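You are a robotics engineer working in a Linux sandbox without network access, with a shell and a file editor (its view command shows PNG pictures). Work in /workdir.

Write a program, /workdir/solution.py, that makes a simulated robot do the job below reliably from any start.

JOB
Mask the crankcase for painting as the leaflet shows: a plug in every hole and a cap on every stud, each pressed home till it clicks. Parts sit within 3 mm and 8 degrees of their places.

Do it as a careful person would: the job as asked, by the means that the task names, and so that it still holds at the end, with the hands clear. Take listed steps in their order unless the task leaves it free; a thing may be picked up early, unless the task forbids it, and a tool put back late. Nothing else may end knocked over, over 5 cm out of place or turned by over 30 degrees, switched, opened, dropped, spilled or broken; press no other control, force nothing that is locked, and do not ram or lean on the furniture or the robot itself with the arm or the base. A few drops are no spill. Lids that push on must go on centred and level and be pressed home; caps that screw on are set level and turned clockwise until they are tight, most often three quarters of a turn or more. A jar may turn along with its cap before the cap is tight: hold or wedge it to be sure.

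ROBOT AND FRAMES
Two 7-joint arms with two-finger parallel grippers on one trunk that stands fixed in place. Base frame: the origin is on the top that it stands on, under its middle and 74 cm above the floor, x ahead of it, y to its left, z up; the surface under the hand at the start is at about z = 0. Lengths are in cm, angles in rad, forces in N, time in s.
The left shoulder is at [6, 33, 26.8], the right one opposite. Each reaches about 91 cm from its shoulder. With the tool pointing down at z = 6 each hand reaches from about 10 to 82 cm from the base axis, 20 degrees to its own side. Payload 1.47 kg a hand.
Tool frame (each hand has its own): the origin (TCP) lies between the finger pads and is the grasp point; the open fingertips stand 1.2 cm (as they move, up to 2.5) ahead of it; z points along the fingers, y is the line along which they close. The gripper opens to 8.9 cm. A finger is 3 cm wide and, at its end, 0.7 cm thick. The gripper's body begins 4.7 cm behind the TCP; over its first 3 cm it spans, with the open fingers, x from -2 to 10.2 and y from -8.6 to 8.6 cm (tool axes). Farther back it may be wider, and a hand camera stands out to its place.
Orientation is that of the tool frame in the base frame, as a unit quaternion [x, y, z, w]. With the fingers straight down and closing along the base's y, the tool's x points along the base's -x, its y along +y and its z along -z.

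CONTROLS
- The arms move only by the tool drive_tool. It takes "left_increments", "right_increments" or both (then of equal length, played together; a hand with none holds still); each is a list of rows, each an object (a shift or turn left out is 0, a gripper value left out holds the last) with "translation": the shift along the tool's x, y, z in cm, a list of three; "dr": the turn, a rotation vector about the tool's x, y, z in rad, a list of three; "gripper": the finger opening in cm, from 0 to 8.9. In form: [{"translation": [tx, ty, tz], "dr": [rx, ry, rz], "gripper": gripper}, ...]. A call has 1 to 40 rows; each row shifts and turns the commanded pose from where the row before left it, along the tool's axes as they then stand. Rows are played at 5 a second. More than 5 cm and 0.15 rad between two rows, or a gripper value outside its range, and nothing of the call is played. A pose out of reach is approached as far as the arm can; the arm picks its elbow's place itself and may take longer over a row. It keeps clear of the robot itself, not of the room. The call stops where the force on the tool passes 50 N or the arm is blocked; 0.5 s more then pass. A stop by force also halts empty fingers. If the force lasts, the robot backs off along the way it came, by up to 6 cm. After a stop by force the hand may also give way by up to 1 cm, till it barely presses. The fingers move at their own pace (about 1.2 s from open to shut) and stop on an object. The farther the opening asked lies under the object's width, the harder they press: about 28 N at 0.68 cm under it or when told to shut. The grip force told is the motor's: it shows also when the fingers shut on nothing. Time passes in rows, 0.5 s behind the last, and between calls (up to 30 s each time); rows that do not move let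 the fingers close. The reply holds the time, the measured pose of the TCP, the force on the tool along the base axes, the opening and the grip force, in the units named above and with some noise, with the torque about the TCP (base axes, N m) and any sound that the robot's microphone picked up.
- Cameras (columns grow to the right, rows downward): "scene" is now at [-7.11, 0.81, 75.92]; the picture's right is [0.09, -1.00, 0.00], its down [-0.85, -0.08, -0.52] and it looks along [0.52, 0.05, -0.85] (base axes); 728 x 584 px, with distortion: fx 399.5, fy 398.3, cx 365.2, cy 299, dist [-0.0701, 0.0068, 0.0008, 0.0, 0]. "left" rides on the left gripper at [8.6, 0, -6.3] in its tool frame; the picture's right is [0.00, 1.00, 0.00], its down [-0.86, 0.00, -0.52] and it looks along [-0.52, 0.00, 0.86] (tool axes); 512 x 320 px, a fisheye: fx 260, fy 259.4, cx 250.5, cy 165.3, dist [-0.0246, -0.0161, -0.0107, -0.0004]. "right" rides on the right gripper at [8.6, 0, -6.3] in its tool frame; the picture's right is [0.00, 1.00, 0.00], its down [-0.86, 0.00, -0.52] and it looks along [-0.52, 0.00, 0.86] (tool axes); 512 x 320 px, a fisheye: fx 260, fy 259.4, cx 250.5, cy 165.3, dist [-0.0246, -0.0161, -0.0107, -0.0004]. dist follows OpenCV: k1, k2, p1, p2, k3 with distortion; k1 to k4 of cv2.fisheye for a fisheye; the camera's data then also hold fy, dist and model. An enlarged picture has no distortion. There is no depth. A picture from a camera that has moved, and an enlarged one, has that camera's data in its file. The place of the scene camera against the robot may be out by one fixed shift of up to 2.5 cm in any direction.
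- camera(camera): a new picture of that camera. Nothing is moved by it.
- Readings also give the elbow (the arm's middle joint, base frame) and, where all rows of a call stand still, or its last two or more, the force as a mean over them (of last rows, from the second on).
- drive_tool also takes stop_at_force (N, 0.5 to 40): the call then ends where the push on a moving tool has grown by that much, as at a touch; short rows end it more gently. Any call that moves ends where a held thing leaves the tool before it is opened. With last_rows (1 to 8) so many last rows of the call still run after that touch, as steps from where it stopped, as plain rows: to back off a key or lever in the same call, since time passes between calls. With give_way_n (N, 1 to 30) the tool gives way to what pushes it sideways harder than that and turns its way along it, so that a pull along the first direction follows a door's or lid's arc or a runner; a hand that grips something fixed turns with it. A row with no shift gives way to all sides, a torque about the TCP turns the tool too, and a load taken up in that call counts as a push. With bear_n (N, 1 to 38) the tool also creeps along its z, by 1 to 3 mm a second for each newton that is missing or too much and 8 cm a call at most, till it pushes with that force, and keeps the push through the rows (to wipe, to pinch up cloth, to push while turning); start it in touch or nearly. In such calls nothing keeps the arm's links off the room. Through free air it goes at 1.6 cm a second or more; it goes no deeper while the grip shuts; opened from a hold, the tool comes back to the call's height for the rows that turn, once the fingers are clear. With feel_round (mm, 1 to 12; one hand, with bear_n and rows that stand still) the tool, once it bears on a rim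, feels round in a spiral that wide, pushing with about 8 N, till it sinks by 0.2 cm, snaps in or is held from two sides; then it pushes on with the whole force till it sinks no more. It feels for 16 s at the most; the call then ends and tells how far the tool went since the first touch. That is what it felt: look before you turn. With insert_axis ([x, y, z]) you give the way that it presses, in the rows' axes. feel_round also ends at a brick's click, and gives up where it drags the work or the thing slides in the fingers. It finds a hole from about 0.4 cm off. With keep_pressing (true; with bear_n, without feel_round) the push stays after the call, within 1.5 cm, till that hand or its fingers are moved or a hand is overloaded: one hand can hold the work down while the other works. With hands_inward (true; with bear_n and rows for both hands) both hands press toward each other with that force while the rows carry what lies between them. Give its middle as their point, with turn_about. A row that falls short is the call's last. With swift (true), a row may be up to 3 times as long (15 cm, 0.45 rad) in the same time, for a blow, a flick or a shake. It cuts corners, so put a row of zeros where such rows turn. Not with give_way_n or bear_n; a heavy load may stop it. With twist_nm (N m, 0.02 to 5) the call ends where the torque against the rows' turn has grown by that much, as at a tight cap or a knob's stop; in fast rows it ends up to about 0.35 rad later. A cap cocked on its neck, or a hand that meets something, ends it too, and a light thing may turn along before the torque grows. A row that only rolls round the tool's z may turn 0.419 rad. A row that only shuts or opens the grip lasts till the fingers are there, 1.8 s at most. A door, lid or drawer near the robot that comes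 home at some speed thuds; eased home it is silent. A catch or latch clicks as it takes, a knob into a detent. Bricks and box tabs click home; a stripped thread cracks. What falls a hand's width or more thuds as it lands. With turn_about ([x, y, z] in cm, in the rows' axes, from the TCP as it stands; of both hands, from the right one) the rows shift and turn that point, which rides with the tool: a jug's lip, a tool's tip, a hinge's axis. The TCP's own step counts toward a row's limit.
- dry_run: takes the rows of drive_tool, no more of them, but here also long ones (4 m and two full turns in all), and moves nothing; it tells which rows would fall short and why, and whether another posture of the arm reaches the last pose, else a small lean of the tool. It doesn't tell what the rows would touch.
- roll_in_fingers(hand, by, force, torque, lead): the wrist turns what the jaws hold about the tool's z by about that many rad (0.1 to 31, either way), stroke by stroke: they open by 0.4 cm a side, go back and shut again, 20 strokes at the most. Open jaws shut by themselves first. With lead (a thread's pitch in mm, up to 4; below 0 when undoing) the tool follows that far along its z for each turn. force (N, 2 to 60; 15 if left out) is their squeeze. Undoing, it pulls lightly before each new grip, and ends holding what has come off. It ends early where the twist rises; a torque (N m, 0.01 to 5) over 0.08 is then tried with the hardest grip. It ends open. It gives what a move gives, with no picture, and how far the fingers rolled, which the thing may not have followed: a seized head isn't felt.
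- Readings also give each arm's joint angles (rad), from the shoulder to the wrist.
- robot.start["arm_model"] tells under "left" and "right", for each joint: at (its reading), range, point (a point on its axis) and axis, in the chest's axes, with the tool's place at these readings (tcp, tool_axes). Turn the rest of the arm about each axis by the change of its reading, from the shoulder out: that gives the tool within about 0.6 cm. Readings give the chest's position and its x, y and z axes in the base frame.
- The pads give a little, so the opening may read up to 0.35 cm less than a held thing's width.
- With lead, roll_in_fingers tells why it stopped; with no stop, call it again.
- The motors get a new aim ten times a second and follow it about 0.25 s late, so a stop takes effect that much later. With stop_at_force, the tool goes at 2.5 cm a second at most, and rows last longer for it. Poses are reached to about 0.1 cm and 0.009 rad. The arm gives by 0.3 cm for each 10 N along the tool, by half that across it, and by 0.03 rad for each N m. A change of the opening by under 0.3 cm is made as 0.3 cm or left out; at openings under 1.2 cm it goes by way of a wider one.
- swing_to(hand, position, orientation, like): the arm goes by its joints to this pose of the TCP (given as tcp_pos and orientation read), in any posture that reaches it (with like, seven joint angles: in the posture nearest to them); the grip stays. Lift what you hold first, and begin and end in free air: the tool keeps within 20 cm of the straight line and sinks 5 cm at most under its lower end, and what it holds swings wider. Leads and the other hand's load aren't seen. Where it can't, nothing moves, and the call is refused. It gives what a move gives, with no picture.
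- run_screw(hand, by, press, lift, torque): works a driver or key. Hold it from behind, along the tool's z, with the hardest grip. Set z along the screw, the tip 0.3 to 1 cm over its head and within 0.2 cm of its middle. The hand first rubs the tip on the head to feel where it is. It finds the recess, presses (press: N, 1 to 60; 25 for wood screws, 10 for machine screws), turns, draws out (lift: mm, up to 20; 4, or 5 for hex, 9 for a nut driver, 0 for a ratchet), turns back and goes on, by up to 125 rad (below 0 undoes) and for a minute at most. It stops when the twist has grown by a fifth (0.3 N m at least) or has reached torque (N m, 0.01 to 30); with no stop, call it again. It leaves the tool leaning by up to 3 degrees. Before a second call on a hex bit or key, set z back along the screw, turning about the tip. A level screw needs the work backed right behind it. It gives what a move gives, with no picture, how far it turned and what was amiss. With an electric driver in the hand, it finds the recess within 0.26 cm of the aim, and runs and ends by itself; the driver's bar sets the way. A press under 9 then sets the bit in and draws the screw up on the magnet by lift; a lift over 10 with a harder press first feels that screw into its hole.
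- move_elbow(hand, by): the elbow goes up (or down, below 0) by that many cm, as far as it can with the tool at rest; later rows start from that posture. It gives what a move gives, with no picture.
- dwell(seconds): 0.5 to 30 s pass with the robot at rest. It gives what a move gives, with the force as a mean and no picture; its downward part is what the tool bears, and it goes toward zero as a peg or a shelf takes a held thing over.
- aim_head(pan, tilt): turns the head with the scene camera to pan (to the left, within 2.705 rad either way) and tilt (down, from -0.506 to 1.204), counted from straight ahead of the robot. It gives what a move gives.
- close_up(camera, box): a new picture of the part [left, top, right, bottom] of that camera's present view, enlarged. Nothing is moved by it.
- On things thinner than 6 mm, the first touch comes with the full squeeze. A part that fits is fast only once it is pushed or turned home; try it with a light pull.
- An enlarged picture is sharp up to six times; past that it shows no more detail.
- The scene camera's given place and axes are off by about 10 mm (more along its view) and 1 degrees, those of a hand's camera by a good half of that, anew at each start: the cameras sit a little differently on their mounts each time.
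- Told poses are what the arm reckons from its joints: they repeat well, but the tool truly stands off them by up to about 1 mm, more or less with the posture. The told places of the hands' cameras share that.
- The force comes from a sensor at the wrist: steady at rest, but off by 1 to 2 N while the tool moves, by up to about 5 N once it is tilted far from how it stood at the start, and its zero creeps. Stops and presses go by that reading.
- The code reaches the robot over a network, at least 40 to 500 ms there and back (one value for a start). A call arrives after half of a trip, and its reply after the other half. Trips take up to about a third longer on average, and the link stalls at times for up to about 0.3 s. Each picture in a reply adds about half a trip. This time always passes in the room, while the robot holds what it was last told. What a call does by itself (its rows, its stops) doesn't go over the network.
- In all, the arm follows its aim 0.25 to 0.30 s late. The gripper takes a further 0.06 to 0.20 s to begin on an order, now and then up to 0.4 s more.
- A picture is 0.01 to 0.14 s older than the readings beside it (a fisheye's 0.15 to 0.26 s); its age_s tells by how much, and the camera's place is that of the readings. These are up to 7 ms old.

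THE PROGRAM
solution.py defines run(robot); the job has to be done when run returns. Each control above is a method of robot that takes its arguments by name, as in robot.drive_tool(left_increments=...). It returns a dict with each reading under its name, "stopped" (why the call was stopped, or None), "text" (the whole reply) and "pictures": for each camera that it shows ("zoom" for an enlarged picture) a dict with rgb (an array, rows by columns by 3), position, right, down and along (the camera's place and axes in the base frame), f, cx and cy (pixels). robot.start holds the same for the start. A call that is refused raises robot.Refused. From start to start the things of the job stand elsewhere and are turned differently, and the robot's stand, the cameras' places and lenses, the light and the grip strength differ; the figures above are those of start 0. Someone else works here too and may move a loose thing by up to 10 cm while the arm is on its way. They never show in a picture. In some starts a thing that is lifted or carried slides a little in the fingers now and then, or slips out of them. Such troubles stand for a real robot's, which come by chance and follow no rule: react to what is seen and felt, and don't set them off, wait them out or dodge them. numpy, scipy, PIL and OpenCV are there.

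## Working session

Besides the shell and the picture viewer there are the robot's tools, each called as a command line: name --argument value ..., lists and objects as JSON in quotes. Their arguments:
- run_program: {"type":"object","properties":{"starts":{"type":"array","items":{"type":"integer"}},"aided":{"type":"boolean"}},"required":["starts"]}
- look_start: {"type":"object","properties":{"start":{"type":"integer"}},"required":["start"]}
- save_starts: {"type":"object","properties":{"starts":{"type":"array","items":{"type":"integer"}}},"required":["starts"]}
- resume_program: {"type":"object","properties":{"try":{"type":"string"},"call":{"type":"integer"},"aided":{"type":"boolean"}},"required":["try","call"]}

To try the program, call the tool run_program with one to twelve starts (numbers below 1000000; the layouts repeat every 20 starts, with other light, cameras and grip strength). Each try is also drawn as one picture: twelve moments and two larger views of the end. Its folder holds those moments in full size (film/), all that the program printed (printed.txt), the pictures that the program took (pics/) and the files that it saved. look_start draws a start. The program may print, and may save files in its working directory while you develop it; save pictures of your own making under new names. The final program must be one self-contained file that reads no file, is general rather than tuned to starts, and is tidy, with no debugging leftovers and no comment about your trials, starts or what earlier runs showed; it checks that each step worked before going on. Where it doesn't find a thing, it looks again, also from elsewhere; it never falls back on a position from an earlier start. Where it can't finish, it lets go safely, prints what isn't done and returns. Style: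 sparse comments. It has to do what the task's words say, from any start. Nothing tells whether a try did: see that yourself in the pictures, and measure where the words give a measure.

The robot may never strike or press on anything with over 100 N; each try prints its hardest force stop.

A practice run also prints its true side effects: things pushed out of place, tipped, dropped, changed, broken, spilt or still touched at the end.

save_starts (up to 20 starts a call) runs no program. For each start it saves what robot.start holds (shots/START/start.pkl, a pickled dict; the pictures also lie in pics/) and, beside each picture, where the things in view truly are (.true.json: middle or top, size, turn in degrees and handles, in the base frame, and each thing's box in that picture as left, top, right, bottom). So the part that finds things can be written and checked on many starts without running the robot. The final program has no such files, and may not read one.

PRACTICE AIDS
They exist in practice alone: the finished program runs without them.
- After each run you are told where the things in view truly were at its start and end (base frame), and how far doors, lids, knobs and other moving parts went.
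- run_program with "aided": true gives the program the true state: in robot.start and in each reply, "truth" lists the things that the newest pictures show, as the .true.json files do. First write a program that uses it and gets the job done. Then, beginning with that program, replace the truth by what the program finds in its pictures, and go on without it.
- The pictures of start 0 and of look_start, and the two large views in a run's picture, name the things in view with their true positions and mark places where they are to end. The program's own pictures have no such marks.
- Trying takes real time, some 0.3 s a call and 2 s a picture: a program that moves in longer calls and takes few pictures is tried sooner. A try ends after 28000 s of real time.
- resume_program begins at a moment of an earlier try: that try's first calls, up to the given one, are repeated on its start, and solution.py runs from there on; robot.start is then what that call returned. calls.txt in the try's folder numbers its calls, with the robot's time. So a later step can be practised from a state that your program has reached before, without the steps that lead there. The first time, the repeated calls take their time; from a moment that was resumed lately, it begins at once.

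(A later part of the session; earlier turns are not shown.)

View /workdir/runs/002_start1/pics/000_scene.png

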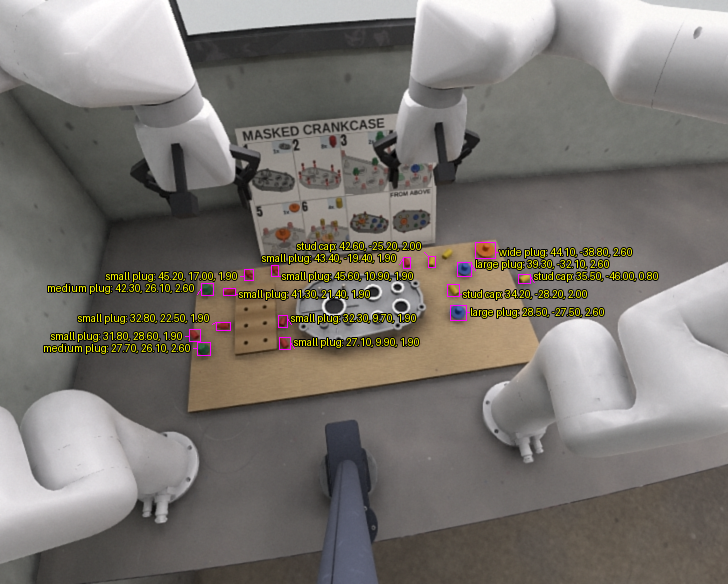

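```bash
cd /workdir; python3 - <<'E'
import json
for s in range(20):
    T={}
    for c in ('scene','left','right'):
        t=json.load(open(f'shots/{s}/pics/000_{c}.true.json'))
        for x in t['things']:
            T[(x['name'],tuple(x['centre']))]=x
        ex=[k for k in t if k not in('time_s','things')]
        if ex: print(ex)
    print('---',s,len(T))
    for k in sorted(T):
        x=T[k]; print('  ',x['name'],x['centre'],x['size'],x['yaw'],x['tilt'],{a:b for a,b in x.items() if a not in ('name','centre','size','yaw','tilt','box','foot_top_z')} or '')
E
cat > solution.py <<'E'
import numpy as np
def run(robot):
    print(robot.start.keys())
    print(robot.start.get('truth'))
    robot.close_up(camera='scene', box=[230,110,440,260])
    robot.close_up(camera='scene', box=[235,125,345,200])
    robot.close_up(camera='scene', box=[335,120,445,200])
    robot.close_up(camera='scene', box=[240,185,350,260])
    robot.close_up(camera='scene', box=[335,180,445,255])
    robot.close_up(camera='scene', box=[290,260,435,350])
    robot.close_up(camera='scene', box=[180,260,300,360])
    robot.close_up(camera='scene', box=[400,235,540,330])
    r=robot.camera(camera='left')
    r=robot.camera(camera='right')
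    print(r['text'])
E
```

```text
--- 0 16
   large plug [31.5, -20.9, 2.6] [3.4, 3.4, 2.8] -46.0 0 
   large plug [35.4, -14.2, 2.6] [3.4, 3.4, 2.8] -80.0 0 
   medium plug [33.2, 38.5, 2.6] [2.4, 2.4, 2.8] 61.0 0 
   medium plug [41.2, 32.7, 2.6] [2.4, 2.4, 2.8] 59.0 0 
   small plug [37.0, 23.5, 2.6] [1.4, 1.4, 2.5] -90.0 0 
   small plug [40.6, 19.2, 1.9] [1.4, 1.4, 2.5] 118.0 90 
   small plug [43.2, 38.2, 1.9] [1.4, 1.4, 2.5] -157.0 90 
   small plug [46.2, 31.9, 1.9] [1.4, 1.4, 2.5] -145.0 90 
   small plug [48.6, 10.5, 1.9] [1.4, 1.4, 2.5] 145.0 90 
   small plug [49.9, 38.6, 1.9] [1.4, 1.4, 2.5] -172.0 91 
   small plug [50.3, 16.7, 1.9] [1.4, 1.4, 2.5] -66.0 90 
   small plug [50.5, 29.2, 1.9] [1.4, 1.4, 2.5] -125.0 90 
   stud cap [42.6, -26.2, 1.9] [1.5, 1.5, 2.5] 166.0 90 
   stud cap [48.9, 5.0, 1.9] [1.5, 1.5, 2.5] 128.0 89 
   stud cap [50.3, -7.3, 1.9] [1.5, 1.5, 2.5] -113.0 89 
   wide plug [39.3, -34.5, 2.1] [4.6, 4.6, 2.8] 37.0 26 
--- 1 16
   large plug [28.5, -27.5, 2.6] [3.4, 3.4, 2.8] -90.0 0 
   large plug [39.3, -32.1, 2.6] [3.4, 3.4, 2.8] -61.0 0 
   medium plug [27.7, 26.1, 2.6] [2.4, 2.4, 2.8] -45.0 0 
   medium plug [42.3, 26.1, 2.6] [2.4, 2.4, 2.8] -132.0 0 
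   small plug [27.1, 9.9, 1.9] [1.4, 1.4, 2.5] 24.0 90 
   small plug [31.8, 28.6, 1.9] [1.4, 1.4, 2.5] 36.0 90 
   small plug [32.3, 9.7, 1.9] [1.4, 1.4, 2.5] -24.0 90 
   small plug [32.8, 22.5, 1.9] [1.4, 1.4, 2.5] 85.0 90 
   small plug [41.3, 21.4, 1.9] [1.4, 1.4, 2.5] 96.0 90 
   small plug [43.4, -19.4, 1.9] [1.4, 1.4, 2.5] 3.0 90 
   small plug [45.2, 17.0, 1.9] [1.4, 1.4, 2.5] -150.0 90 
   small plug [45.6, 10.9, 1.9] [1.4, 1.4, 2.5] -166.0 90 
   stud cap [34.2, -28.2, 2.0] [1.5, 1.5, 2.5] -161.0 90 
   stud cap [35.5, -46.0, 0.8] [1.5, 1.5, 2.5] -70.0 90 
   stud cap [42.6, -25.2, 2.0] [1.5, 1.5, 2.5] 158.0 90 
   wide plug [44.1, -38.8, 2.6] [4.6, 4.6, 2.8] 177.0 0 
--- 2 16
   large plug [29.9, -20.5, 2.6] [3.4, 3.4, 2.8] -19.0 0 
   large plug [45.3, -35.7, 2.6] [3.4, 3.4, 2.8] 173.0 0 
   medium plug [26.6, 27.0, 2.6] [2.4, 2.4, 2.8] 166.0 0 
   medium plug [37.7, 36.1, 1.1] [2.4, 2.4, 2.8] -177.0 106 
   small plug [26.2, 14.7, 1.9] [1.4, 1.4, 2.5] -53.0 90 
   small plug [29.9, 30.8, 1.9] [1.4, 1.4, 2.5] 155.0 90 
   small plug [30.6, 27.5, 1.9] [1.4, 1.4, 2.5] -148.0 90 
   small plug [42.5, 26.5, 1.9] [1.4, 1.4, 2.5] -170.0 90 
   small plug [43.9, 4.7, 1.9] [1.4, 1.4, 2.5] 126.0 90 
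   small plug [44.0, 9.9, 1.9] [1.4, 1.4, 2.5] -63.0 90 
   small plug [45.4, -5.0, 1.9] [1.4, 1.4, 2.5] -103.0 90 
   small plug [45.8, 34.1, 1.9] [1.4, 1.4, 2.5] -35.0 90 
   stud cap [34.4, -22.7, 1.9] [1.5, 1.5, 2.5] 107.0 89 
   stud cap [37.4, -34.6, 1.9] [1.5, 1.5, 2.5] 93.0 89 
   stud cap [46.5, -23.1, 1.9] [1.5, 1.5, 2.5] -106.0 90 
   wide plug [37.6, -40.7, 1.4] [4.6, 4.6, 2.8] -61.0 0 
--- 3 16
   large plug [30.8, -19.3, 2.6] [3.4, 3.4, 2.8] -146.0 0 
   large plug [41.0, -26.3, 2.6] [3.4, 3.4, 2.8] -85.0 0 
   medium plug [30.6, 30.4, 2.6] [2.4, 2.4, 2.8] -70.0 0 
   medium plug [45.0, 33.3, 2.6] [2.4, 2.4, 2.8] -121.0 0 
   small plug [26.8, 15.4, 1.9] [1.4, 1.4, 2.5] -53.0 90 
   small plug [26.9, 32.6, 1.9] [1.4, 1.4, 2.5] -15.0 90 
   small plug [32.0, 18.5, 2.6] [1.4, 1.4, 2.5] -90.0 0 
   small plug [38.4, 15.0, 1.9] [1.4, 1.4, 2.5] -38.0 90 
   small plug [39.0, 29.6, 1.9] [1.4, 1.4, 2.5] 25.0 90 
   small plug [42.8, 26.8, 1.9] [1.4, 1.4, 2.5] -79.0 90 
   small plug [45.5, -8.5, 1.9] [1.4, 1.4, 2.5] -75.0 90 
   small plug [47.2, 29.3, 1.9] [1.4, 1.4, 2.5] 148.0 90 
   stud cap [38.2, -31.1, 2.0] [1.5, 1.5, 2.5] 39.0 90 
   stud cap [45.6, -12.2, 2.0] [1.5, 1.5, 2.5] -142.0 90 
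   stud cap [46.8, -3.7, 2.0] [1.5, 1.5, 2.5] -132.0 90 
   wide plug [31.1, -39.7, 2.0] [4.6, 4.6, 2.8] -15.0 23 
--- 4 16
   large plug [39.6, -39.5, 2.6] [3.4, 3.4, 2.8] -161.0 0 
   large plug [48.7, -24.0, 2.6] [3.4, 3.4, 2.8] 70.0 0 
   medium plug [34.9, 23.7, 2.6] [2.4, 2.4, 2.8] 36.0 0 
   medium plug [40.8, 20.9, 2.6] [2.4, 2.4, 2.8] 13.0 3 
   small plug [33.0, 13.5, 2.6] [1.4, 1.4, 2.5] -90.0 0 
   small plug [35.6, 9.2, 1.9] [1.4, 1.4, 2.5] 20.0 90 
   small plug [41.0, 10.3, 1.9] [1.4, 1.4, 2.5] 129.0 90 
   small plug [41.0, 13.5, 2.6] [1.4, 1.4, 2.5] -114.0 0 
   small plug [44.7, 26.8, 1.9] [1.4, 1.4, 2.5] 161.0 90 
   small plug [44.9, 21.5, 1.9] [1.4, 1.4, 2.5] 10.0 90 
   small plug [50.3, 33.0, 0.7] [1.4, 1.4, 2.5] -76.0 90 
   small plug [57.9, 17.4, 0.7] [1.4, 1.4, 2.5] -38.0 90 
   stud cap [34.8, -41.7, 2.0] [1.5, 1.5, 2.5] 33.0 90 
   stud cap [48.3, -15.5, 2.0] [1.5, 1.5, 2.5] 32.0 90 
   stud cap [48.4, -6.9, 2.0] [1.5, 1.5, 2.5] 17.0 90 
   wide plug [47.3, -31.3, 2.6] [4.6, 4.6, 2.8] -4.0 0 
--- 5 16
   large plug [28.5, -22.5, 2.6] [3.4, 3.4, 2.8] -90.0 0 
   large plug [35.7, -24.3, 2.6] [3.4, 3.4, 2.8] 63.0 0 
   medium plug [41.6, 33.1, 2.6] [2.4, 2.4, 2.8] -78.0 0 
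   medium plug [45.8, 27.2, 2.6] [2.4, 2.4, 2.8] -123.0 0 
   small plug [28.1, 14.9, 1.9] [1.4, 1.4, 2.5] -159.0 90 
   small plug [28.4, 30.7, 1.9] [1.4, 1.4, 2.5] -9.0 90 
   small plug [32.0, 32.2, 1.9] [1.4, 1.4, 2.5] 28.0 90 
   small plug [36.6, 33.6, 1.9] [1.4, 1.4, 2.5] 75.0 90 
   small plug [44.3, 22.5, 1.9] [1.4, 1.4, 2.5] -77.0 90 
   small plug [44.5, -4.4, 1.9] [1.4, 1.4, 2.5] -169.0 90 
   small plug [44.7, 1.5, 1.9] [1.4, 1.4, 2.5] 34.0 90 
   small plug [44.8, 12.3, 1.9] [1.4, 1.4, 2.5] 25.0 90 
   stud cap [32.7, -18.1, 2.0] [1.5, 1.5, 2.5] 33.0 90 
   stud cap [43.4, -18.2, 2.0] [1.5, 1.5, 2.5] 60.0 90 
   stud cap [45.5, -29.1, 2.0] [1.5, 1.5, 2.5] 36.0 90 
   wide plug [42.8, -34.6, 2.6] [4.6, 4.6, 2.8] 13.0 0 
--- 6 16
   large plug [35.3, -20.7, 2.6] [3.4, 3.4, 2.8] -179.0 0 
   large plug [40.6, -35.1, 2.6] [3.4, 3.4, 2.8] 107.0 0 
   medium plug [31.7, 36.3, 1.1] [2.4, 2.4, 2.8] -176.0 106 
   medium plug [35.1, 28.5, 2.6] [2.4, 2.4, 2.8] 18.0 0 
   small plug [36.4, 14.1, 1.9] [1.4, 1.4, 2.5] -119.0 90 
   small plug [37.8, 33.1, 1.9] [1.4, 1.4, 2.5] -130.0 90 
   small plug [41.8, 26.3, 1.9] [1.4, 1.4, 2.5] -10.0 90 
   small plug [43.8, 14.7, 1.9] [1.4, 1.4, 2.5] 68.0 90 
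   small plug [46.1, 26.3, 1.9] [1.4, 1.4, 2.5] -102.0 90 
   small plug [49.1, 18.7, 1.9] [1.4, 1.4, 2.5] -160.0 90 
   small plug [49.9, 9.6, 1.9] [1.4, 1.4, 2.5] -10.0 90 
   small plug [53.2, 31.5, 1.2] [1.4, 1.4, 2.5] 0.0 119 
   stud cap [48.7, -19.4, 2.0] [1.5, 1.5, 2.5] -178.0 90 
   stud cap [49.0, -26.0, 2.0] [1.5, 1.5, 2.5] 170.0 90 
   stud cap [49.3, -11.1, 2.0] [1.5, 1.5, 2.5] -178.0 90 
   wide plug [42.1, -42.8, 1.4] [4.6, 4.6, 2.8] 14.0 0 
--- 7 16
   large plug [32.0, -32.5, 2.6] [3.4, 3.4, 2.8] 65.0 0 
   large plug [36.3, -19.0, 2.6] [3.4, 3.4, 2.8] 154.0 0 
   medium plug [28.7, 36.5, 1.1] [2.4, 2.4, 2.8] 23.0 106 
   medium plug [46.1, 30.3, 2.6] [2.4, 2.4, 2.8] -94.0 0 
   small plug [26.9, 27.7, 1.9] [1.4, 1.4, 2.5] -137.0 90 
   small plug [34.3, 29.4, 1.9] [1.4, 1.4, 2.5] 8.0 90 
   small plug [36.8, 25.7, 1.9] [1.4, 1.4, 2.5] 178.0 90 
   small plug [40.1, 14.8, 1.9] [1.4, 1.4, 2.5] 27.0 90 
   small plug [43.3, 18.6, 1.9] [1.4, 1.4, 2.5] 75.0 90 
   small plug [43.5, 3.5, 1.9] [1.4, 1.4, 2.5] -105.0 90 
   small plug [46.8, 24.9, 1.9] [1.4, 1.4, 2.5] 79.0 90 
   small plug [46.9, 3.8, 1.9] [1.4, 1.4, 2.5] -26.0 90 
   stud cap [35.4, -42.4, 0.8] [1.5, 1.5, 2.5] -87.0 90 
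   stud cap [38.6, -23.9, 2.0] [1.5, 1.5, 2.5] 151.0 90 
   stud cap [44.0, -3.5, 2.0] [1.5, 1.5, 2.5] 130.0 90 
   wide plug [47.3, -35.2, 2.6] [4.6, 4.6, 2.8] -150.0 0 
--- 8 16
   large plug [31.0, -29.1, 2.6] [3.4, 3.4, 2.8] 140.0 0 
   large plug [40.9, -37.7, 2.6] [3.4, 3.4, 2.8] 163.0 0 
   medium plug [38.0, 22.8, 2.6] [2.4, 2.4, 2.8] -146.0 0 
   medium plug [49.8, 10.3, 2.6] [2.4, 2.4, 2.8] -55.0 0 
   small plug [33.9, 23.7, 1.9] [1.4, 1.4, 2.5] -25.0 90 
   small plug [36.9, 4.4, 1.9] [1.4, 1.4, 2.5] 132.0 90 
   small plug [37.0, 8.5, 2.6] [1.4, 1.4, 2.5] -90.0 0 
   small plug [37.0, 12.6, 2.6] [1.4, 1.4, 2.5] -180.0 0 
   small plug [43.3, 4.8, 1.9] [1.4, 1.4, 2.5] -2.0 90 
   small plug [47.9, 19.6, 1.9] [1.4, 1.4, 2.5] 17.0 90 
   small plug [48.7, 0.8, 1.9] [1.4, 1.4, 2.5] -6.0 90 
   small plug [53.4, 17.1, 1.2] [1.4, 1.4, 2.5] -7.0 39 
   stud cap [35.9, -50.6, 0.7] [1.5, 1.5, 2.5] -88.0 90 
   stud cap [50.4, -29.2, 1.9] [1.5, 1.5, 2.5] 32.0 89 
   stud cap [51.9, 1.1, 1.9] [1.5, 1.5, 2.5] -2.0 89 
   wide plug [31.3, -42.8, 2.6] [4.6, 4.6, 2.8] -82.0 0 
--- 9 16
   large plug [30.9, -41.9, 2.6] [3.4, 3.4, 2.8] 89.0 0 
   large plug [44.0, -33.2, 2.6] [3.4, 3.4, 2.8] -52.0 0 
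   medium plug [36.4, 15.8, 2.6] [2.4, 2.4, 2.8] 94.0 3 
   medium plug [46.3, 18.2, 2.6] [2.4, 2.4, 2.8] -25.0 0 
   small plug [26.4, 4.7, 1.9] [1.4, 1.4, 2.5] 79.0 90 
   small plug [28.9, 21.1, 1.9] [1.4, 1.4, 2.5] 80.0 90 
   small plug [31.0, 16.2, 1.9] [1.4, 1.4, 2.5] 52.0 90 
   small plug [35.7, 20.5, 1.9] [1.4, 1.4, 2.5] -88.0 90 
   small plug [43.4, 7.4, 1.9] [1.4, 1.4, 2.5] -21.0 90 
   small plug [44.5, 3.6, 1.9] [1.4, 1.4, 2.5] -2.0 90 
   small plug [44.9, 12.4, 1.9] [1.4, 1.4, 2.5] -117.0 90 
   small plug [46.7, 8.6, 1.9] [1.4, 1.4, 2.5] -138.0 90 
   stud cap [31.6, -28.7, 2.0] [1.5, 1.5, 2.5] 129.0 90 
   stud cap [35.7, -49.3, 0.8] [1.5, 1.5, 2.5] -12.0 90 
   stud cap [46.1, -14.7, 2.0] [1.5, 1.5, 2.5] 116.0 90 
   wide plug [29.2, -50.0, 1.5] [4.6, 4.6, 2.8] -180.0 5 
--- 10 16
   large plug [34.0, -42.6, 1.4] [3.4, 3.4, 2.8] -111.0 0 
   large plug [45.6, 1.0, 2.6] [3.4, 3.4, 2.8] 103.0 0 
   medium plug [33.2, 27.2, 2.6] [2.4, 2.4, 2.8] 93.0 0 
   medium plug [45.0, 24.1, 2.6] [2.4, 2.4, 2.8] 147.0 0 
   small plug [28.5, 14.3, 1.9] [1.4, 1.4, 2.5] 32.0 90 
   small plug [29.2, 31.1, 1.9] [1.4, 1.4, 2.5] -46.0 90 
   small plug [32.0, 18.5, 2.6] [1.4, 1.4, 2.5] -90.0 0 
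   small plug [35.0, 14.4, 1.9] [1.4, 1.4, 2.5] 126.0 90 
   small plug [36.9, 36.2, 0.7] [1.4, 1.4, 2.5] 95.0 90 
   small plug [39.4, 28.9, 1.9] [1.4, 1.4, 2.5] -76.0 90 
   small plug [43.5, 12.4, 1.9] [1.4, 1.4, 2.5] -108.0 90 
   small plug [50.0, 31.5, 0.7] [1.4, 1.4, 2.5] -45.0 90 
   stud cap [26.6, -20.6, 2.0] [1.5, 1.5, 2.5] -15.0 90 
   stud cap [36.2, -30.9, 2.0] [1.5, 1.5, 2.5] -168.0 90 
   stud cap [43.8, 7.3, 2.0] [1.5, 1.5, 2.5] 159.0 90 
   wide plug [26.4, -36.7, 2.6] [4.6, 4.6, 2.8] -110.0 0 
--- 11 16
   large plug [34.4, -40.2, 1.4] [3.4, 3.4, 2.8] 63.0 0 
   large plug [45.0, -4.4, 2.6] [3.4, 3.4, 2.8] 66.0 0 
   medium plug [33.3, 30.1, 2.6] [2.4, 2.4, 2.8] 12.0 0 
   medium plug [41.0, 33.4, 2.6] [2.4, 2.4, 2.8] -72.0 0 
   small plug [26.6, 15.2, 1.9] [1.4, 1.4, 2.5] 153.0 90 
   small plug [29.0, 29.1, 1.9] [1.4, 1.4, 2.5] -179.0 90 
   small plug [30.7, 14.0, 1.9] [1.4, 1.4, 2.5] -134.0 90 
   small plug [36.0, 18.5, 2.6] [1.4, 1.4, 2.5] -90.0 0 
   small plug [40.0, 26.7, 1.9] [1.4, 1.4, 2.5] -170.0 90 
   small plug [44.9, 21.6, 1.9] [1.4, 1.4, 2.5] 147.0 90 
   small plug [46.1, 32.8, 1.9] [1.4, 1.4, 2.5] -160.0 90 
   small plug [46.8, 18.0, 1.9] [1.4, 1.4, 2.5] -97.0 90 
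   stud cap [30.6, -25.0, 2.0] [1.5, 1.5, 2.5] -31.0 90 
   stud cap [41.9, -20.4, 2.0] [1.5, 1.5, 2.5] -72.0 90 
   stud cap [45.1, 1.4, 2.0] [1.5, 1.5, 2.5] 51.0 90 
   wide plug [42.3, -37.7, 2.6] [4.6, 4.6, 2.8] -57.0 0 
--- 12 16
   large plug [28.4, -35.7, 1.4] [3.4, 3.4, 2.8] 128.0 0 
   large plug [31.4, -15.7, 2.6] [3.4, 3.4, 2.8] 5.0 0 
   medium plug [34.1, 35.5, 2.6] [2.4, 2.4, 2.8] 109.0 0 
   medium plug [44.3, 33.6, 2.6] [2.4, 2.4, 2.8] 115.0 0 
   small plug [28.4, 30.8, 1.9] [1.4, 1.4, 2.5] 33.0 90 
   small plug [30.6, 40.1, 1.3] [1.4, 1.4, 2.5] 118.0 180 
   small plug [31.8, 19.7, 1.9] [1.4, 1.4, 2.5] 43.0 90 
   small plug [32.0, 27.5, 2.6] [1.4, 1.4, 2.5] -90.0 0 
   small plug [36.1, 19.2, 1.9] [1.4, 1.4, 2.5] -19.0 90 
   small plug [43.1, 22.9, 1.9] [1.4, 1.4, 2.5] -99.0 90 
   small plug [44.0, 19.0, 1.9] [1.4, 1.4, 2.5] -106.0 90 
   small plug [46.5, 26.1, 1.9] [1.4, 1.4, 2.5] 86.0 90 
   stud cap [26.3, -24.0, 2.0] [1.5, 1.5, 2.5] -127.0 90 
   stud cap [43.2, -18.7, 2.0] [1.5, 1.5, 2.5] -145.0 90 
   stud cap [45.9, 11.4, 2.0] [1.5, 1.5, 2.5] -92.0 90 
   wide plug [37.0, -23.4, 2.6] [4.6, 4.6, 2.8] 71.0 0 
--- 13 16
   large plug [30.9, -38.9, 2.6] [3.4, 3.4, 2.8] 163.0 0 
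   large plug [33.5, -27.5, 2.6] [3.4, 3.4, 2.8] -90.0 0 
   medium plug [31.5, 28.0, 2.6] [2.4, 2.4, 2.8] 130.0 0 
   medium plug [40.7, 21.7, 2.6] [2.4, 2.4, 2.8] 116.0 0 
   small plug [32.8, 21.1, 1.9] [1.4, 1.4, 2.5] 90.0 90 
   small plug [36.5, 8.9, 1.9] [1.4, 1.4, 2.5] -81.0 90 
   small plug [40.5, 9.9, 1.9] [1.4, 1.4, 2.5] 24.0 90 
   small plug [48.4, 20.6, 1.9] [1.4, 1.4, 2.5] 180.0 90 
   small plug [48.4, 25.4, 1.9] [1.4, 1.4, 2.5] -133.0 90 
   small plug [49.8, 10.4, 1.9] [1.4, 1.4, 2.5] -101.0 90 
   small plug [50.4, -6.1, 1.9] [1.4, 1.4, 2.5] -126.0 90 
   small plug [56.2, 28.3, 0.7] [1.4, 1.4, 2.5] 171.0 90 
   stud cap [35.7, -22.8, 2.0] [1.5, 1.5, 2.5] 178.0 90 
   stud cap [44.8, -26.0, 2.0] [1.5, 1.5, 2.5] -27.0 90 
   stud cap [49.2, -33.8, 2.0] [1.5, 1.5, 2.5] -119.0 90 
   wide plug [39.3, -38.1, 2.6] [4.6, 4.6, 2.8] -137.0 0 
--- 14 16
   large plug [44.4, -25.6, 2.6] [3.4, 3.4, 2.8] 1.0 0 
   large plug [49.3, -36.5, 2.6] [3.4, 3.4, 2.8] -112.0 0 
   medium plug [38.9, 20.8, 2.6] [2.4, 2.4, 2.8] 56.0 3 
   medium plug [46.7, 32.4, 1.1] [2.4, 2.4, 2.8] 173.0 106 
   small plug [33.1, 22.1, 1.9] [1.4, 1.4, 2.5] 134.0 90 
   small plug [39.9, 27.9, 1.9] [1.4, 1.4, 2.5] -74.0 90 
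   small plug [47.0, 25.6, 1.9] [1.4, 1.4, 2.5] -119.0 90 
   small plug [47.4, 9.6, 1.9] [1.4, 1.4, 2.5] -118.0 90 
   small plug [48.5, -0.6, 1.9] [1.4, 1.4, 2.5] -120.0 90 
   small plug [50.4, 14.9, 1.9] [1.4, 1.4, 2.5] -175.0 90 
   small plug [51.3, 4.5, 1.9] [1.4, 1.4, 2.5] -116.0 90 
   small plug [51.8, 26.7, 1.9] [1.4, 1.4, 2.5] 47.0 90 
   stud cap [38.9, -48.1, 0.8] [1.5, 1.5, 2.5] 155.0 90 
   stud cap [48.4, -6.3, 2.0] [1.5, 1.5, 2.5] -101.0 90 
   stud cap [51.1, -13.9, 2.0] [1.5, 1.5, 2.5] 44.0 90 
   wide plug [36.1, -39.1, 2.6] [4.6, 4.6, 2.8] -67.0 0 
--- 15 16
   large plug [30.6, -35.8, 2.6] [3.4, 3.4, 2.8] 34.0 0 
   large plug [39.6, -20.8, 2.6] [3.4, 3.4, 2.8] -111.0 0 
   medium plug [33.1, 32.6, 2.6] [2.4, 2.4, 2.8] -36.0 0 
   medium plug [47.1, 32.0, 2.6] [2.4, 2.4, 2.8] 13.0 0 
   small plug [28.0, 18.5, 2.6] [1.4, 1.4, 2.5] -90.0 0 
   small plug [28.0, 22.5, 2.6] [1.4, 1.4, 2.5] -90.0 0 
   small plug [38.3, 33.9, 1.9] [1.4, 1.4, 2.5] -105.0 90 
   small plug [38.5, 14.8, 1.9] [1.4, 1.4, 2.5] 33.0 90 
   small plug [39.4, 26.7, 1.9] [1.4, 1.4, 2.5] -123.0 90 
   small plug [45.3, 9.2, 1.9] [1.4, 1.4, 2.5] -68.0 90 
   small plug [45.7, 4.9, 1.9] [1.4, 1.4, 2.5] -16.0 90 
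   small plug [52.3, 21.6, 0.7] [1.4, 1.4, 2.5] -29.0 90 
   stud cap [26.4, -18.3, 1.9] [1.5, 1.5, 2.5] -121.0 90 
   stud cap [27.6, -27.8, 1.9] [1.5, 1.5, 2.5] -121.0 90 
   stud cap [44.9, -11.9, 1.9] [1.5, 1.5, 2.5] -106.0 90 
   wide plug [42.6, -37.3, 2.6] [4.6, 4.6, 2.8] -177.0 0 
--- 16 16
   large plug [28.5, -22.5, 2.6] [3.4, 3.4, 2.8] -90.0 0 
   large plug [36.8, -41.2, 1.4] [3.4, 3.4, 2.8] -18.0 0 
   medium plug [29.4, 31.3, 2.6] [2.4, 2.4, 2.8] -124.0 0 
   medium plug [44.5, 29.0, 2.6] [2.4, 2.4, 2.8] 55.0 0 
   small plug [35.1, 36.0, 0.7] [1.4, 1.4, 2.5] 92.0 90 
   small plug [36.4, 26.5, 1.9] [1.4, 1.4, 2.5] 12.0 90 
   small plug [39.5, 14.3, 1.9] [1.4, 1.4, 2.5] -97.0 90 
   small plug [40.8, 29.9, 1.9] [1.4, 1.4, 2.5] 66.0 90 
   small plug [43.5, 17.4, 1.9] [1.4, 1.4, 2.5] -143.0 90 
   small plug [44.1, -7.0, 1.9] [1.4, 1.4, 2.5] -95.0 90 
   small plug [44.9, 25.0, 1.9] [1.4, 1.4, 2.5] 19.0 90 
   small plug [46.7, 8.1, 1.9] [1.4, 1.4, 2.5] 26.0 90 
   stud cap [33.0, -19.9, 2.0] [1.5, 1.5, 2.5] 22.0 90 
   stud cap [42.5, -40.9, 0.8] [1.5, 1.5, 2.5] -77.0 90 
   stud cap [46.6, 1.7, 2.0] [1.5, 1.5, 2.5] -110.0 90 
   wide plug [29.4, -39.1, 2.2] [4.6, 4.6, 2.8] 67.0 32 
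--- 17 16
   large plug [33.3, -33.9, 2.6] [3.4, 3.4, 2.8] -122.0 0 
   large plug [41.2, -21.6, 2.6] [3.4, 3.4, 2.8] 121.0 0 
   medium plug [39.3, 33.2, 2.6] [2.4, 2.4, 2.8] 79.0 0 
   medium plug [50.1, 24.4, 1.1] [2.4, 2.4, 2.8] 68.0 106 
   small plug [28.3, 27.3, 1.9] [1.4, 1.4, 2.5] -112.0 90 
   small plug [28.6, 32.4, 1.9] [1.4, 1.4, 2.5] 66.0 90 
   small plug [32.6, 32.6, 1.9] [1.4, 1.4, 2.5] -115.0 90 
   small plug [38.1, 15.2, 1.9] [1.4, 1.4, 2.5] -153.0 90 
   small plug [39.2, 26.0, 1.9] [1.4, 1.4, 2.5] -73.0 90 
   small plug [45.8, 15.3, 1.9] [1.4, 1.4, 2.5] -69.0 90 
   small plug [46.1, 1.7, 1.9] [1.4, 1.4, 2.5] -42.0 90 
   small plug [46.7, -7.1, 1.9] [1.4, 1.4, 2.5] -111.0 90 
   stud cap [39.6, -34.5, 2.0] [1.5, 1.5, 2.5] -129.0 90 
   stud cap [46.0, -14.8, 2.0] [1.5, 1.5, 2.5] -119.0 90 
   stud cap [46.5, -23.3, 2.0] [1.5, 1.5, 2.5] -177.0 90 
   wide plug [44.3, -39.7, 2.0] [4.6, 4.6, 2.8] -172.0 23 
--- 18 16
   large plug [30.8, -37.0, 2.6] [3.4, 3.4, 2.8] -80.0 0 
   large plug [36.2, -18.8, 2.6] [3.4, 3.4, 2.8] 103.0 0 
   medium plug [43.4, 27.6, 2.6] [2.4, 2.4, 2.8] -19.0 0 
   medium plug [45.9, 21.8, 2.6] [2.4, 2.4, 2.8] -157.0 0 
   small plug [26.5, 31.3, 1.9] [1.4, 1.4, 2.5] -148.0 90 
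   small plug [28.0, 27.0, 1.9] [1.4, 1.4, 2.5] 164.0 90 
   small plug [31.5, 33.7, 1.9] [1.4, 1.4, 2.5] 12.0 90 
   small plug [32.0, 18.5, 2.6] [1.4, 1.4, 2.5] -90.0 0 
   small plug [36.3, 34.9, 1.2] [1.4, 1.4, 2.5] 102.0 119 
   small plug [42.1, 14.5, 1.9] [1.4, 1.4, 2.5] 174.0 90 
   small plug [43.2, 1.3, 1.9] [1.4, 1.4, 2.5] -4.0 90 
   small plug [45.8, 7.3, 1.9] [1.4, 1.4, 2.5] -70.0 90 
   stud cap [43.1, -39.0, 1.4] [1.5, 1.5, 2.5] -90.0 53 
   stud cap [43.5, -10.1, 2.0] [1.5, 1.5, 2.5] 123.0 90 
   stud cap [46.8, -11.8, 2.0] [1.5, 1.5, 2.5] -85.0 90 
   wide plug [30.0, -27.9, 2.6] [4.6, 4.6, 2.8] 89.0 0 
--- 19 16
   large plug [33.5, -27.5, 2.6] [3.4, 3.4, 2.8] -90.0 0 
   large plug [43.7, -36.5, 2.6] [3.4, 3.4, 2.8] -92.0 0 
   medium plug [40.6, 28.0, 2.6] [2.4, 2.4, 2.8] 178.0 0 
   medium plug [50.3, 20.6, 2.6] [2.4, 2.4, 2.8] 149.0 0 
   small plug [34.6, 25.0, 1.9] [1.4, 1.4, 2.5] -100.0 90 
   small plug [36.1, 9.7, 1.9] [1.4, 1.4, 2.5] -7.0 90 
   small plug [38.5, 24.1, 1.9] [1.4, 1.4, 2.5] -23.0 90 
   small plug [45.1, 28.4, 1.9] [1.4, 1.4, 2.5] -167.0 91 
   small plug [46.3, 21.4, 1.9] [1.4, 1.4, 2.5] -23.0 90 
   small plug [48.7, 13.8, 1.9] [1.4, 1.4, 2.5] -52.0 90 
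   small plug [51.5, -5.7, 1.9] [1.4, 1.4, 2.5] -160.0 90 
   small plug [51.8, 1.7, 1.9] [1.4, 1.4, 2.5] -51.0 90 
   stud cap [34.2, -40.0, 1.9] [1.5, 1.5, 2.5] -105.0 89 
   stud cap [45.3, -23.1, 1.9] [1.5, 1.5, 2.5] -137.0 90 
   stud cap [51.4, -9.7, 1.9] [1.5, 1.5, 2.5] -142.0 90 
   wide plug [47.7, -30.0, 2.6] [4.6, 4.6, 2.8] -22.0 0 
```

run_program --starts '[1]' --aided true

```text
start 1: the program ran to its end; ended at 3 s after 10 calls; force stops 0; side effects: none; picture: runs/003_start1/film.png
truly, at the start (base frame, cm): small plug middle [31.8, 28.6, 1.9], turned 36.0 degrees; small plug middle [27.1, 9.9, 1.9], turned 24.0 degrees; small plug middle [41.3, 21.4, 1.9], turned 96.0 degrees; small plug middle [32.3, 9.7, 1.9], turned -24.0 degrees; small plug middle [32.8, 22.5, 1.9], turned 85.0 degrees; small plug middle [43.4, -19.4, 1.9], turned 3.0 degrees; small plug middle [45.2, 17.0, 1.9], turned -150.0 degrees; small plug middle [45.6, 10.9, 1.9], turned -166.0 degrees; medium plug middle [27.7, 26.1, 2.6], turned -45.0 degrees; medium plug middle [42.3, 26.1, 2.6], turned -132.0 degrees; large plug middle [28.5, -27.5, 2.6], turned -90.0 degrees; large plug middle [39.3, -32.1, 2.6], turned -61.0 degrees; wide plug middle [44.1, -38.8, 2.6], turned 177.0 degrees; stud cap middle [34.2, -28.2, 2.0], turned -161.0 degrees; stud cap middle [35.5, -46.0, 0.8], turned -70.0 degrees; stud cap middle [42.6, -25.2, 2.0], turned 158.0 degrees
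truly, at the end (base frame, cm): small plug middle [31.8, 28.6, 1.9], turned 36.0 degrees; small plug middle [27.1, 9.9, 1.9], turned 24.0 degrees; small plug middle [41.3, 21.4, 1.9], turned 96.0 degrees; small plug middle [32.3, 9.7, 1.9], turned -24.0 degrees; small plug middle [32.8, 22.5, 1.9], turned 85.0 degrees; small plug middle [43.4, -19.4, 1.9], turned 3.0 degrees; small plug middle [45.2, 17.0, 1.9], turned -150.0 degrees; small plug middle [45.6, 10.9, 1.9], turned -166.0 degrees; medium plug middle [27.7, 26.1, 2.6], turned -45.0 degrees; medium plug middle [42.3, 26.1, 2.6], turned -132.0 degrees; large plug middle [28.5, -27.5, 2.6], turned -90.0 degrees; large plug middle [39.3, -32.1, 2.6], turned -61.0 degrees; wide plug middle [44.1, -38.8, 2.6], turned 177.0 degrees; stud cap middle [34.2, -28.2, 2.0], turned -161.0 degrees; stud cap middle [35.5, -46.0, 0.8], turned -70.0 degrees; stud cap middle [42.6, -25.2, 2.0], turned 158.0 degrees
ct_keys(['stopped', 'text', 'clock', 'left_tcp_pos', 'left_orientation', 'left_ft_force', 'left_ft_torque', 'left_grip_width', 'left_grasp_force', 'left_joint angles', 'left_elbow', 'right_tcp_pos', 'right_orientation', 'right_ft_force', 'right_ft_torque', 'right_grip_width', 'right_grasp_force', 'right_joint angles', 'right_elbow', 'chest position', 'chest axes', 'head pan, tilt', 'truth', 'pictures', 'arm_model'])
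[{'name': 'small plug', 'centre': [31.8, 28.6, 1.9], 'size': [1.4, 1.4, 2.5], 'yaw': 36.0, 'tilt': 90, 'foot_top_z': [1.2, 2.6]}, {'name': 'small plug', 'centre': [27.1, 9.9, 1.9], 'size': [1.4, 1.4, 2.5], 'yaw': 24.0, 'tilt': 90, 'foot_top_z': [1.2, 2.6]}, {'name': 'small plug', 'centre': [41.3, 21.4, 1.9], 'size': [1.4, 1.4, 2.5], 'yaw': 96.0, 'tilt': 90, 'foot_top_z': [1.2, 2.6]}, {'name': 'small plug', 'centre': [32.3, 9.7, 1.9], 'size': [1.4, 1.4, 2.5], 'yaw': -24.0, 'tilt': 90, 'foot_top_z': [1.2, 2.6]}, {'name': 'small plug', 'centre': [32.8, 22.5, 1.9], 'size': [1.4, 1.4, 2.5], 'yaw': 85.0, 'tilt': 90, 'foot_top_z': [1.2, 2.6]}, {'name': 'small plug', 'centre': [43.4, -19.4, 1.9], 'size': [1.4, 1.4, 2.5], 'yaw': 3.0, 'tilt': 90, 'foot_top_z': [1.2, 2.6]}, {'name': 'small plug', 'centre': [45.2, 17.0, 1.9], 'size': [1.4, 1.4, 2.5], 'yaw': -150.0, 'tilt': 90, 'foot_top_z': [1.2, 2.6]}, {'name': 'small plug', 'centre': [45.6, 10.9, 1.9], 'size': [1.4, 1.4, 2.5], 'yaw': -166.0, 'tilt': 90, 'foot_top_z': [1.2, 2.6]}, {'name': 'medium plug', 'centre': [27.7, 26.1, 2.6], 'size': [2.4, 2.4, 2.8], 'yaw': -45.0, 'tilt': 0, 'foot_top_z': [1.2, 4.0]}, {'name': 'medium plug', 'centre': [42.3, 26.1, 2.6], 'size': [2.4, 2.4, 2.8], 'yaw': -132.0, 'tilt': 0, 'foot_top_z': [1.2, 4.0]}, {'name': 'large plug', 'centre': [28.5, -27.5, 2.6], 'size': [3.4, 3.4, 2.8], 'yaw': -90.0, 'tilt': 0, 'foot_top_z': [1.2, 4.0]}, {'name': 'large plug', 'centre': [39.3, -32.1, 2.6], 'size': [3.4, 3.4, 2.8], 'yaw': -61.0, 'tilt': 0, 'foot_top_z': [1.2, 4.0]}, {'name': 'wide plug', 'centre': [44.1, -38.8, 2.6], 'size': [4.6, 4.6, 2.8], 'yaw': 177.0, 'tilt': 0, 'foot_top_z': [1.2, 4.0]}, {'name': 'stud cap', 'centre': [34.2, -28.2, 2.0], 'size': [1.5, 1.5, 2.5], 'yaw': -161.0, 'tilt': 90, 'foot_top_z':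 [1.2, 2.7]}, {'name': 'stud cap', 'centre': [35.5, -46.0, 0.8], 'size': [1.5, 1.5, 2.5], 'yaw': -70.0, 'tilt': 90, 'foot_top_z': [0.0, 1.5]}, {'name': 'stud cap', 'centre': [42.6, -25.2, 2.0], 'size': [1.5, 1.5, 2.5], 'yaw': 158.0, 'tilt': 90, 'foot_top_z': [1.2, 2.7]}]
taken
```

```bash
cd /workdir; ls runs/003_start1 runs/003_start1/*/; cat runs/003_start1/calls.txt; cat runs/003_start1/pics/001*.json; python3 -c "
from PIL import Image; import glob
for f in sorted(glob.glob('runs/003_start1/pics/*.png')): print(f, Image.open(f).size)"
```

```text
runs/003_start1:
calls.txt
film
film.png
pics
printed.txt
solution.py

runs/003_start1/film/:
00_0s.png
01_0s.png
02_0s.png
03_0s.png
04_0s.png
05_0s.png
06_3s.png
07_3s.png
08_3s.png
09_3s.png
10_3s.png
11_3s.png

runs/003_start1/pics/:
000_left.json
000_left.png
000_right.json
000_right.png
000_scene.json
000_scene.png
001_zoom.json
001_zoom.png
002_zoom.json
002_zoom.png
003_zoom.json
003_zoom.png
004_zoom.json
004_zoom.png
005_zoom.json
005_zoom.png
006_zoom.json
006_zoom.png
007_zoom.json
007_zoom.png
008_zoom.json
008_zoom.png
009_left.json
009_left.png
010_right.json
010_right.png
1 0.1 s close_up
2 0.4 s close_up
3 0.7 s close_up
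4 1.0 s close_up
5 1.2 s close_up
6 1.5 s close_up
7 1.8 s close_up
8 2.1 s close_up
9 2.4 s camera
10 2.6 s camera
{"position": [-7.29, -1.34, 75.8], "right": [-0.1523, -0.9883, 0.0], "down": [-0.8489, 0.1308, -0.5121], "along": [0.5061, -0.078, -0.8589], "f": 1298.5, "cx": 469.6, "cy": 686.3, "age_s": 0.029}runs/003_start1/pics/000_left.png (512, 320)
runs/003_start1/pics/000_right.png (512, 320)
runs/003_start1/pics/000_scene.png (728, 584)
runs/003_start1/pics/001_zoom.png (728, 581)
runs/003_start1/pics/002_zoom.png (728, 581)
runs/003_start1/pics/003_zoom.png (728, 581)
runs/003_start1/pics/004_zoom.png (728, 581)
runs/003_start1/pics/005_zoom.png (728, 581)
runs/003_start1/pics/006_zoom.png (728, 581)
runs/003_start1/pics/007_zoom.png (728, 581)
runs/003_start1/pics/008_zoom.png (728, 581)
runs/003_start1/pics/009_left.png (512, 320)
runs/003_start1/pics/010_right.png (512, 320)
```

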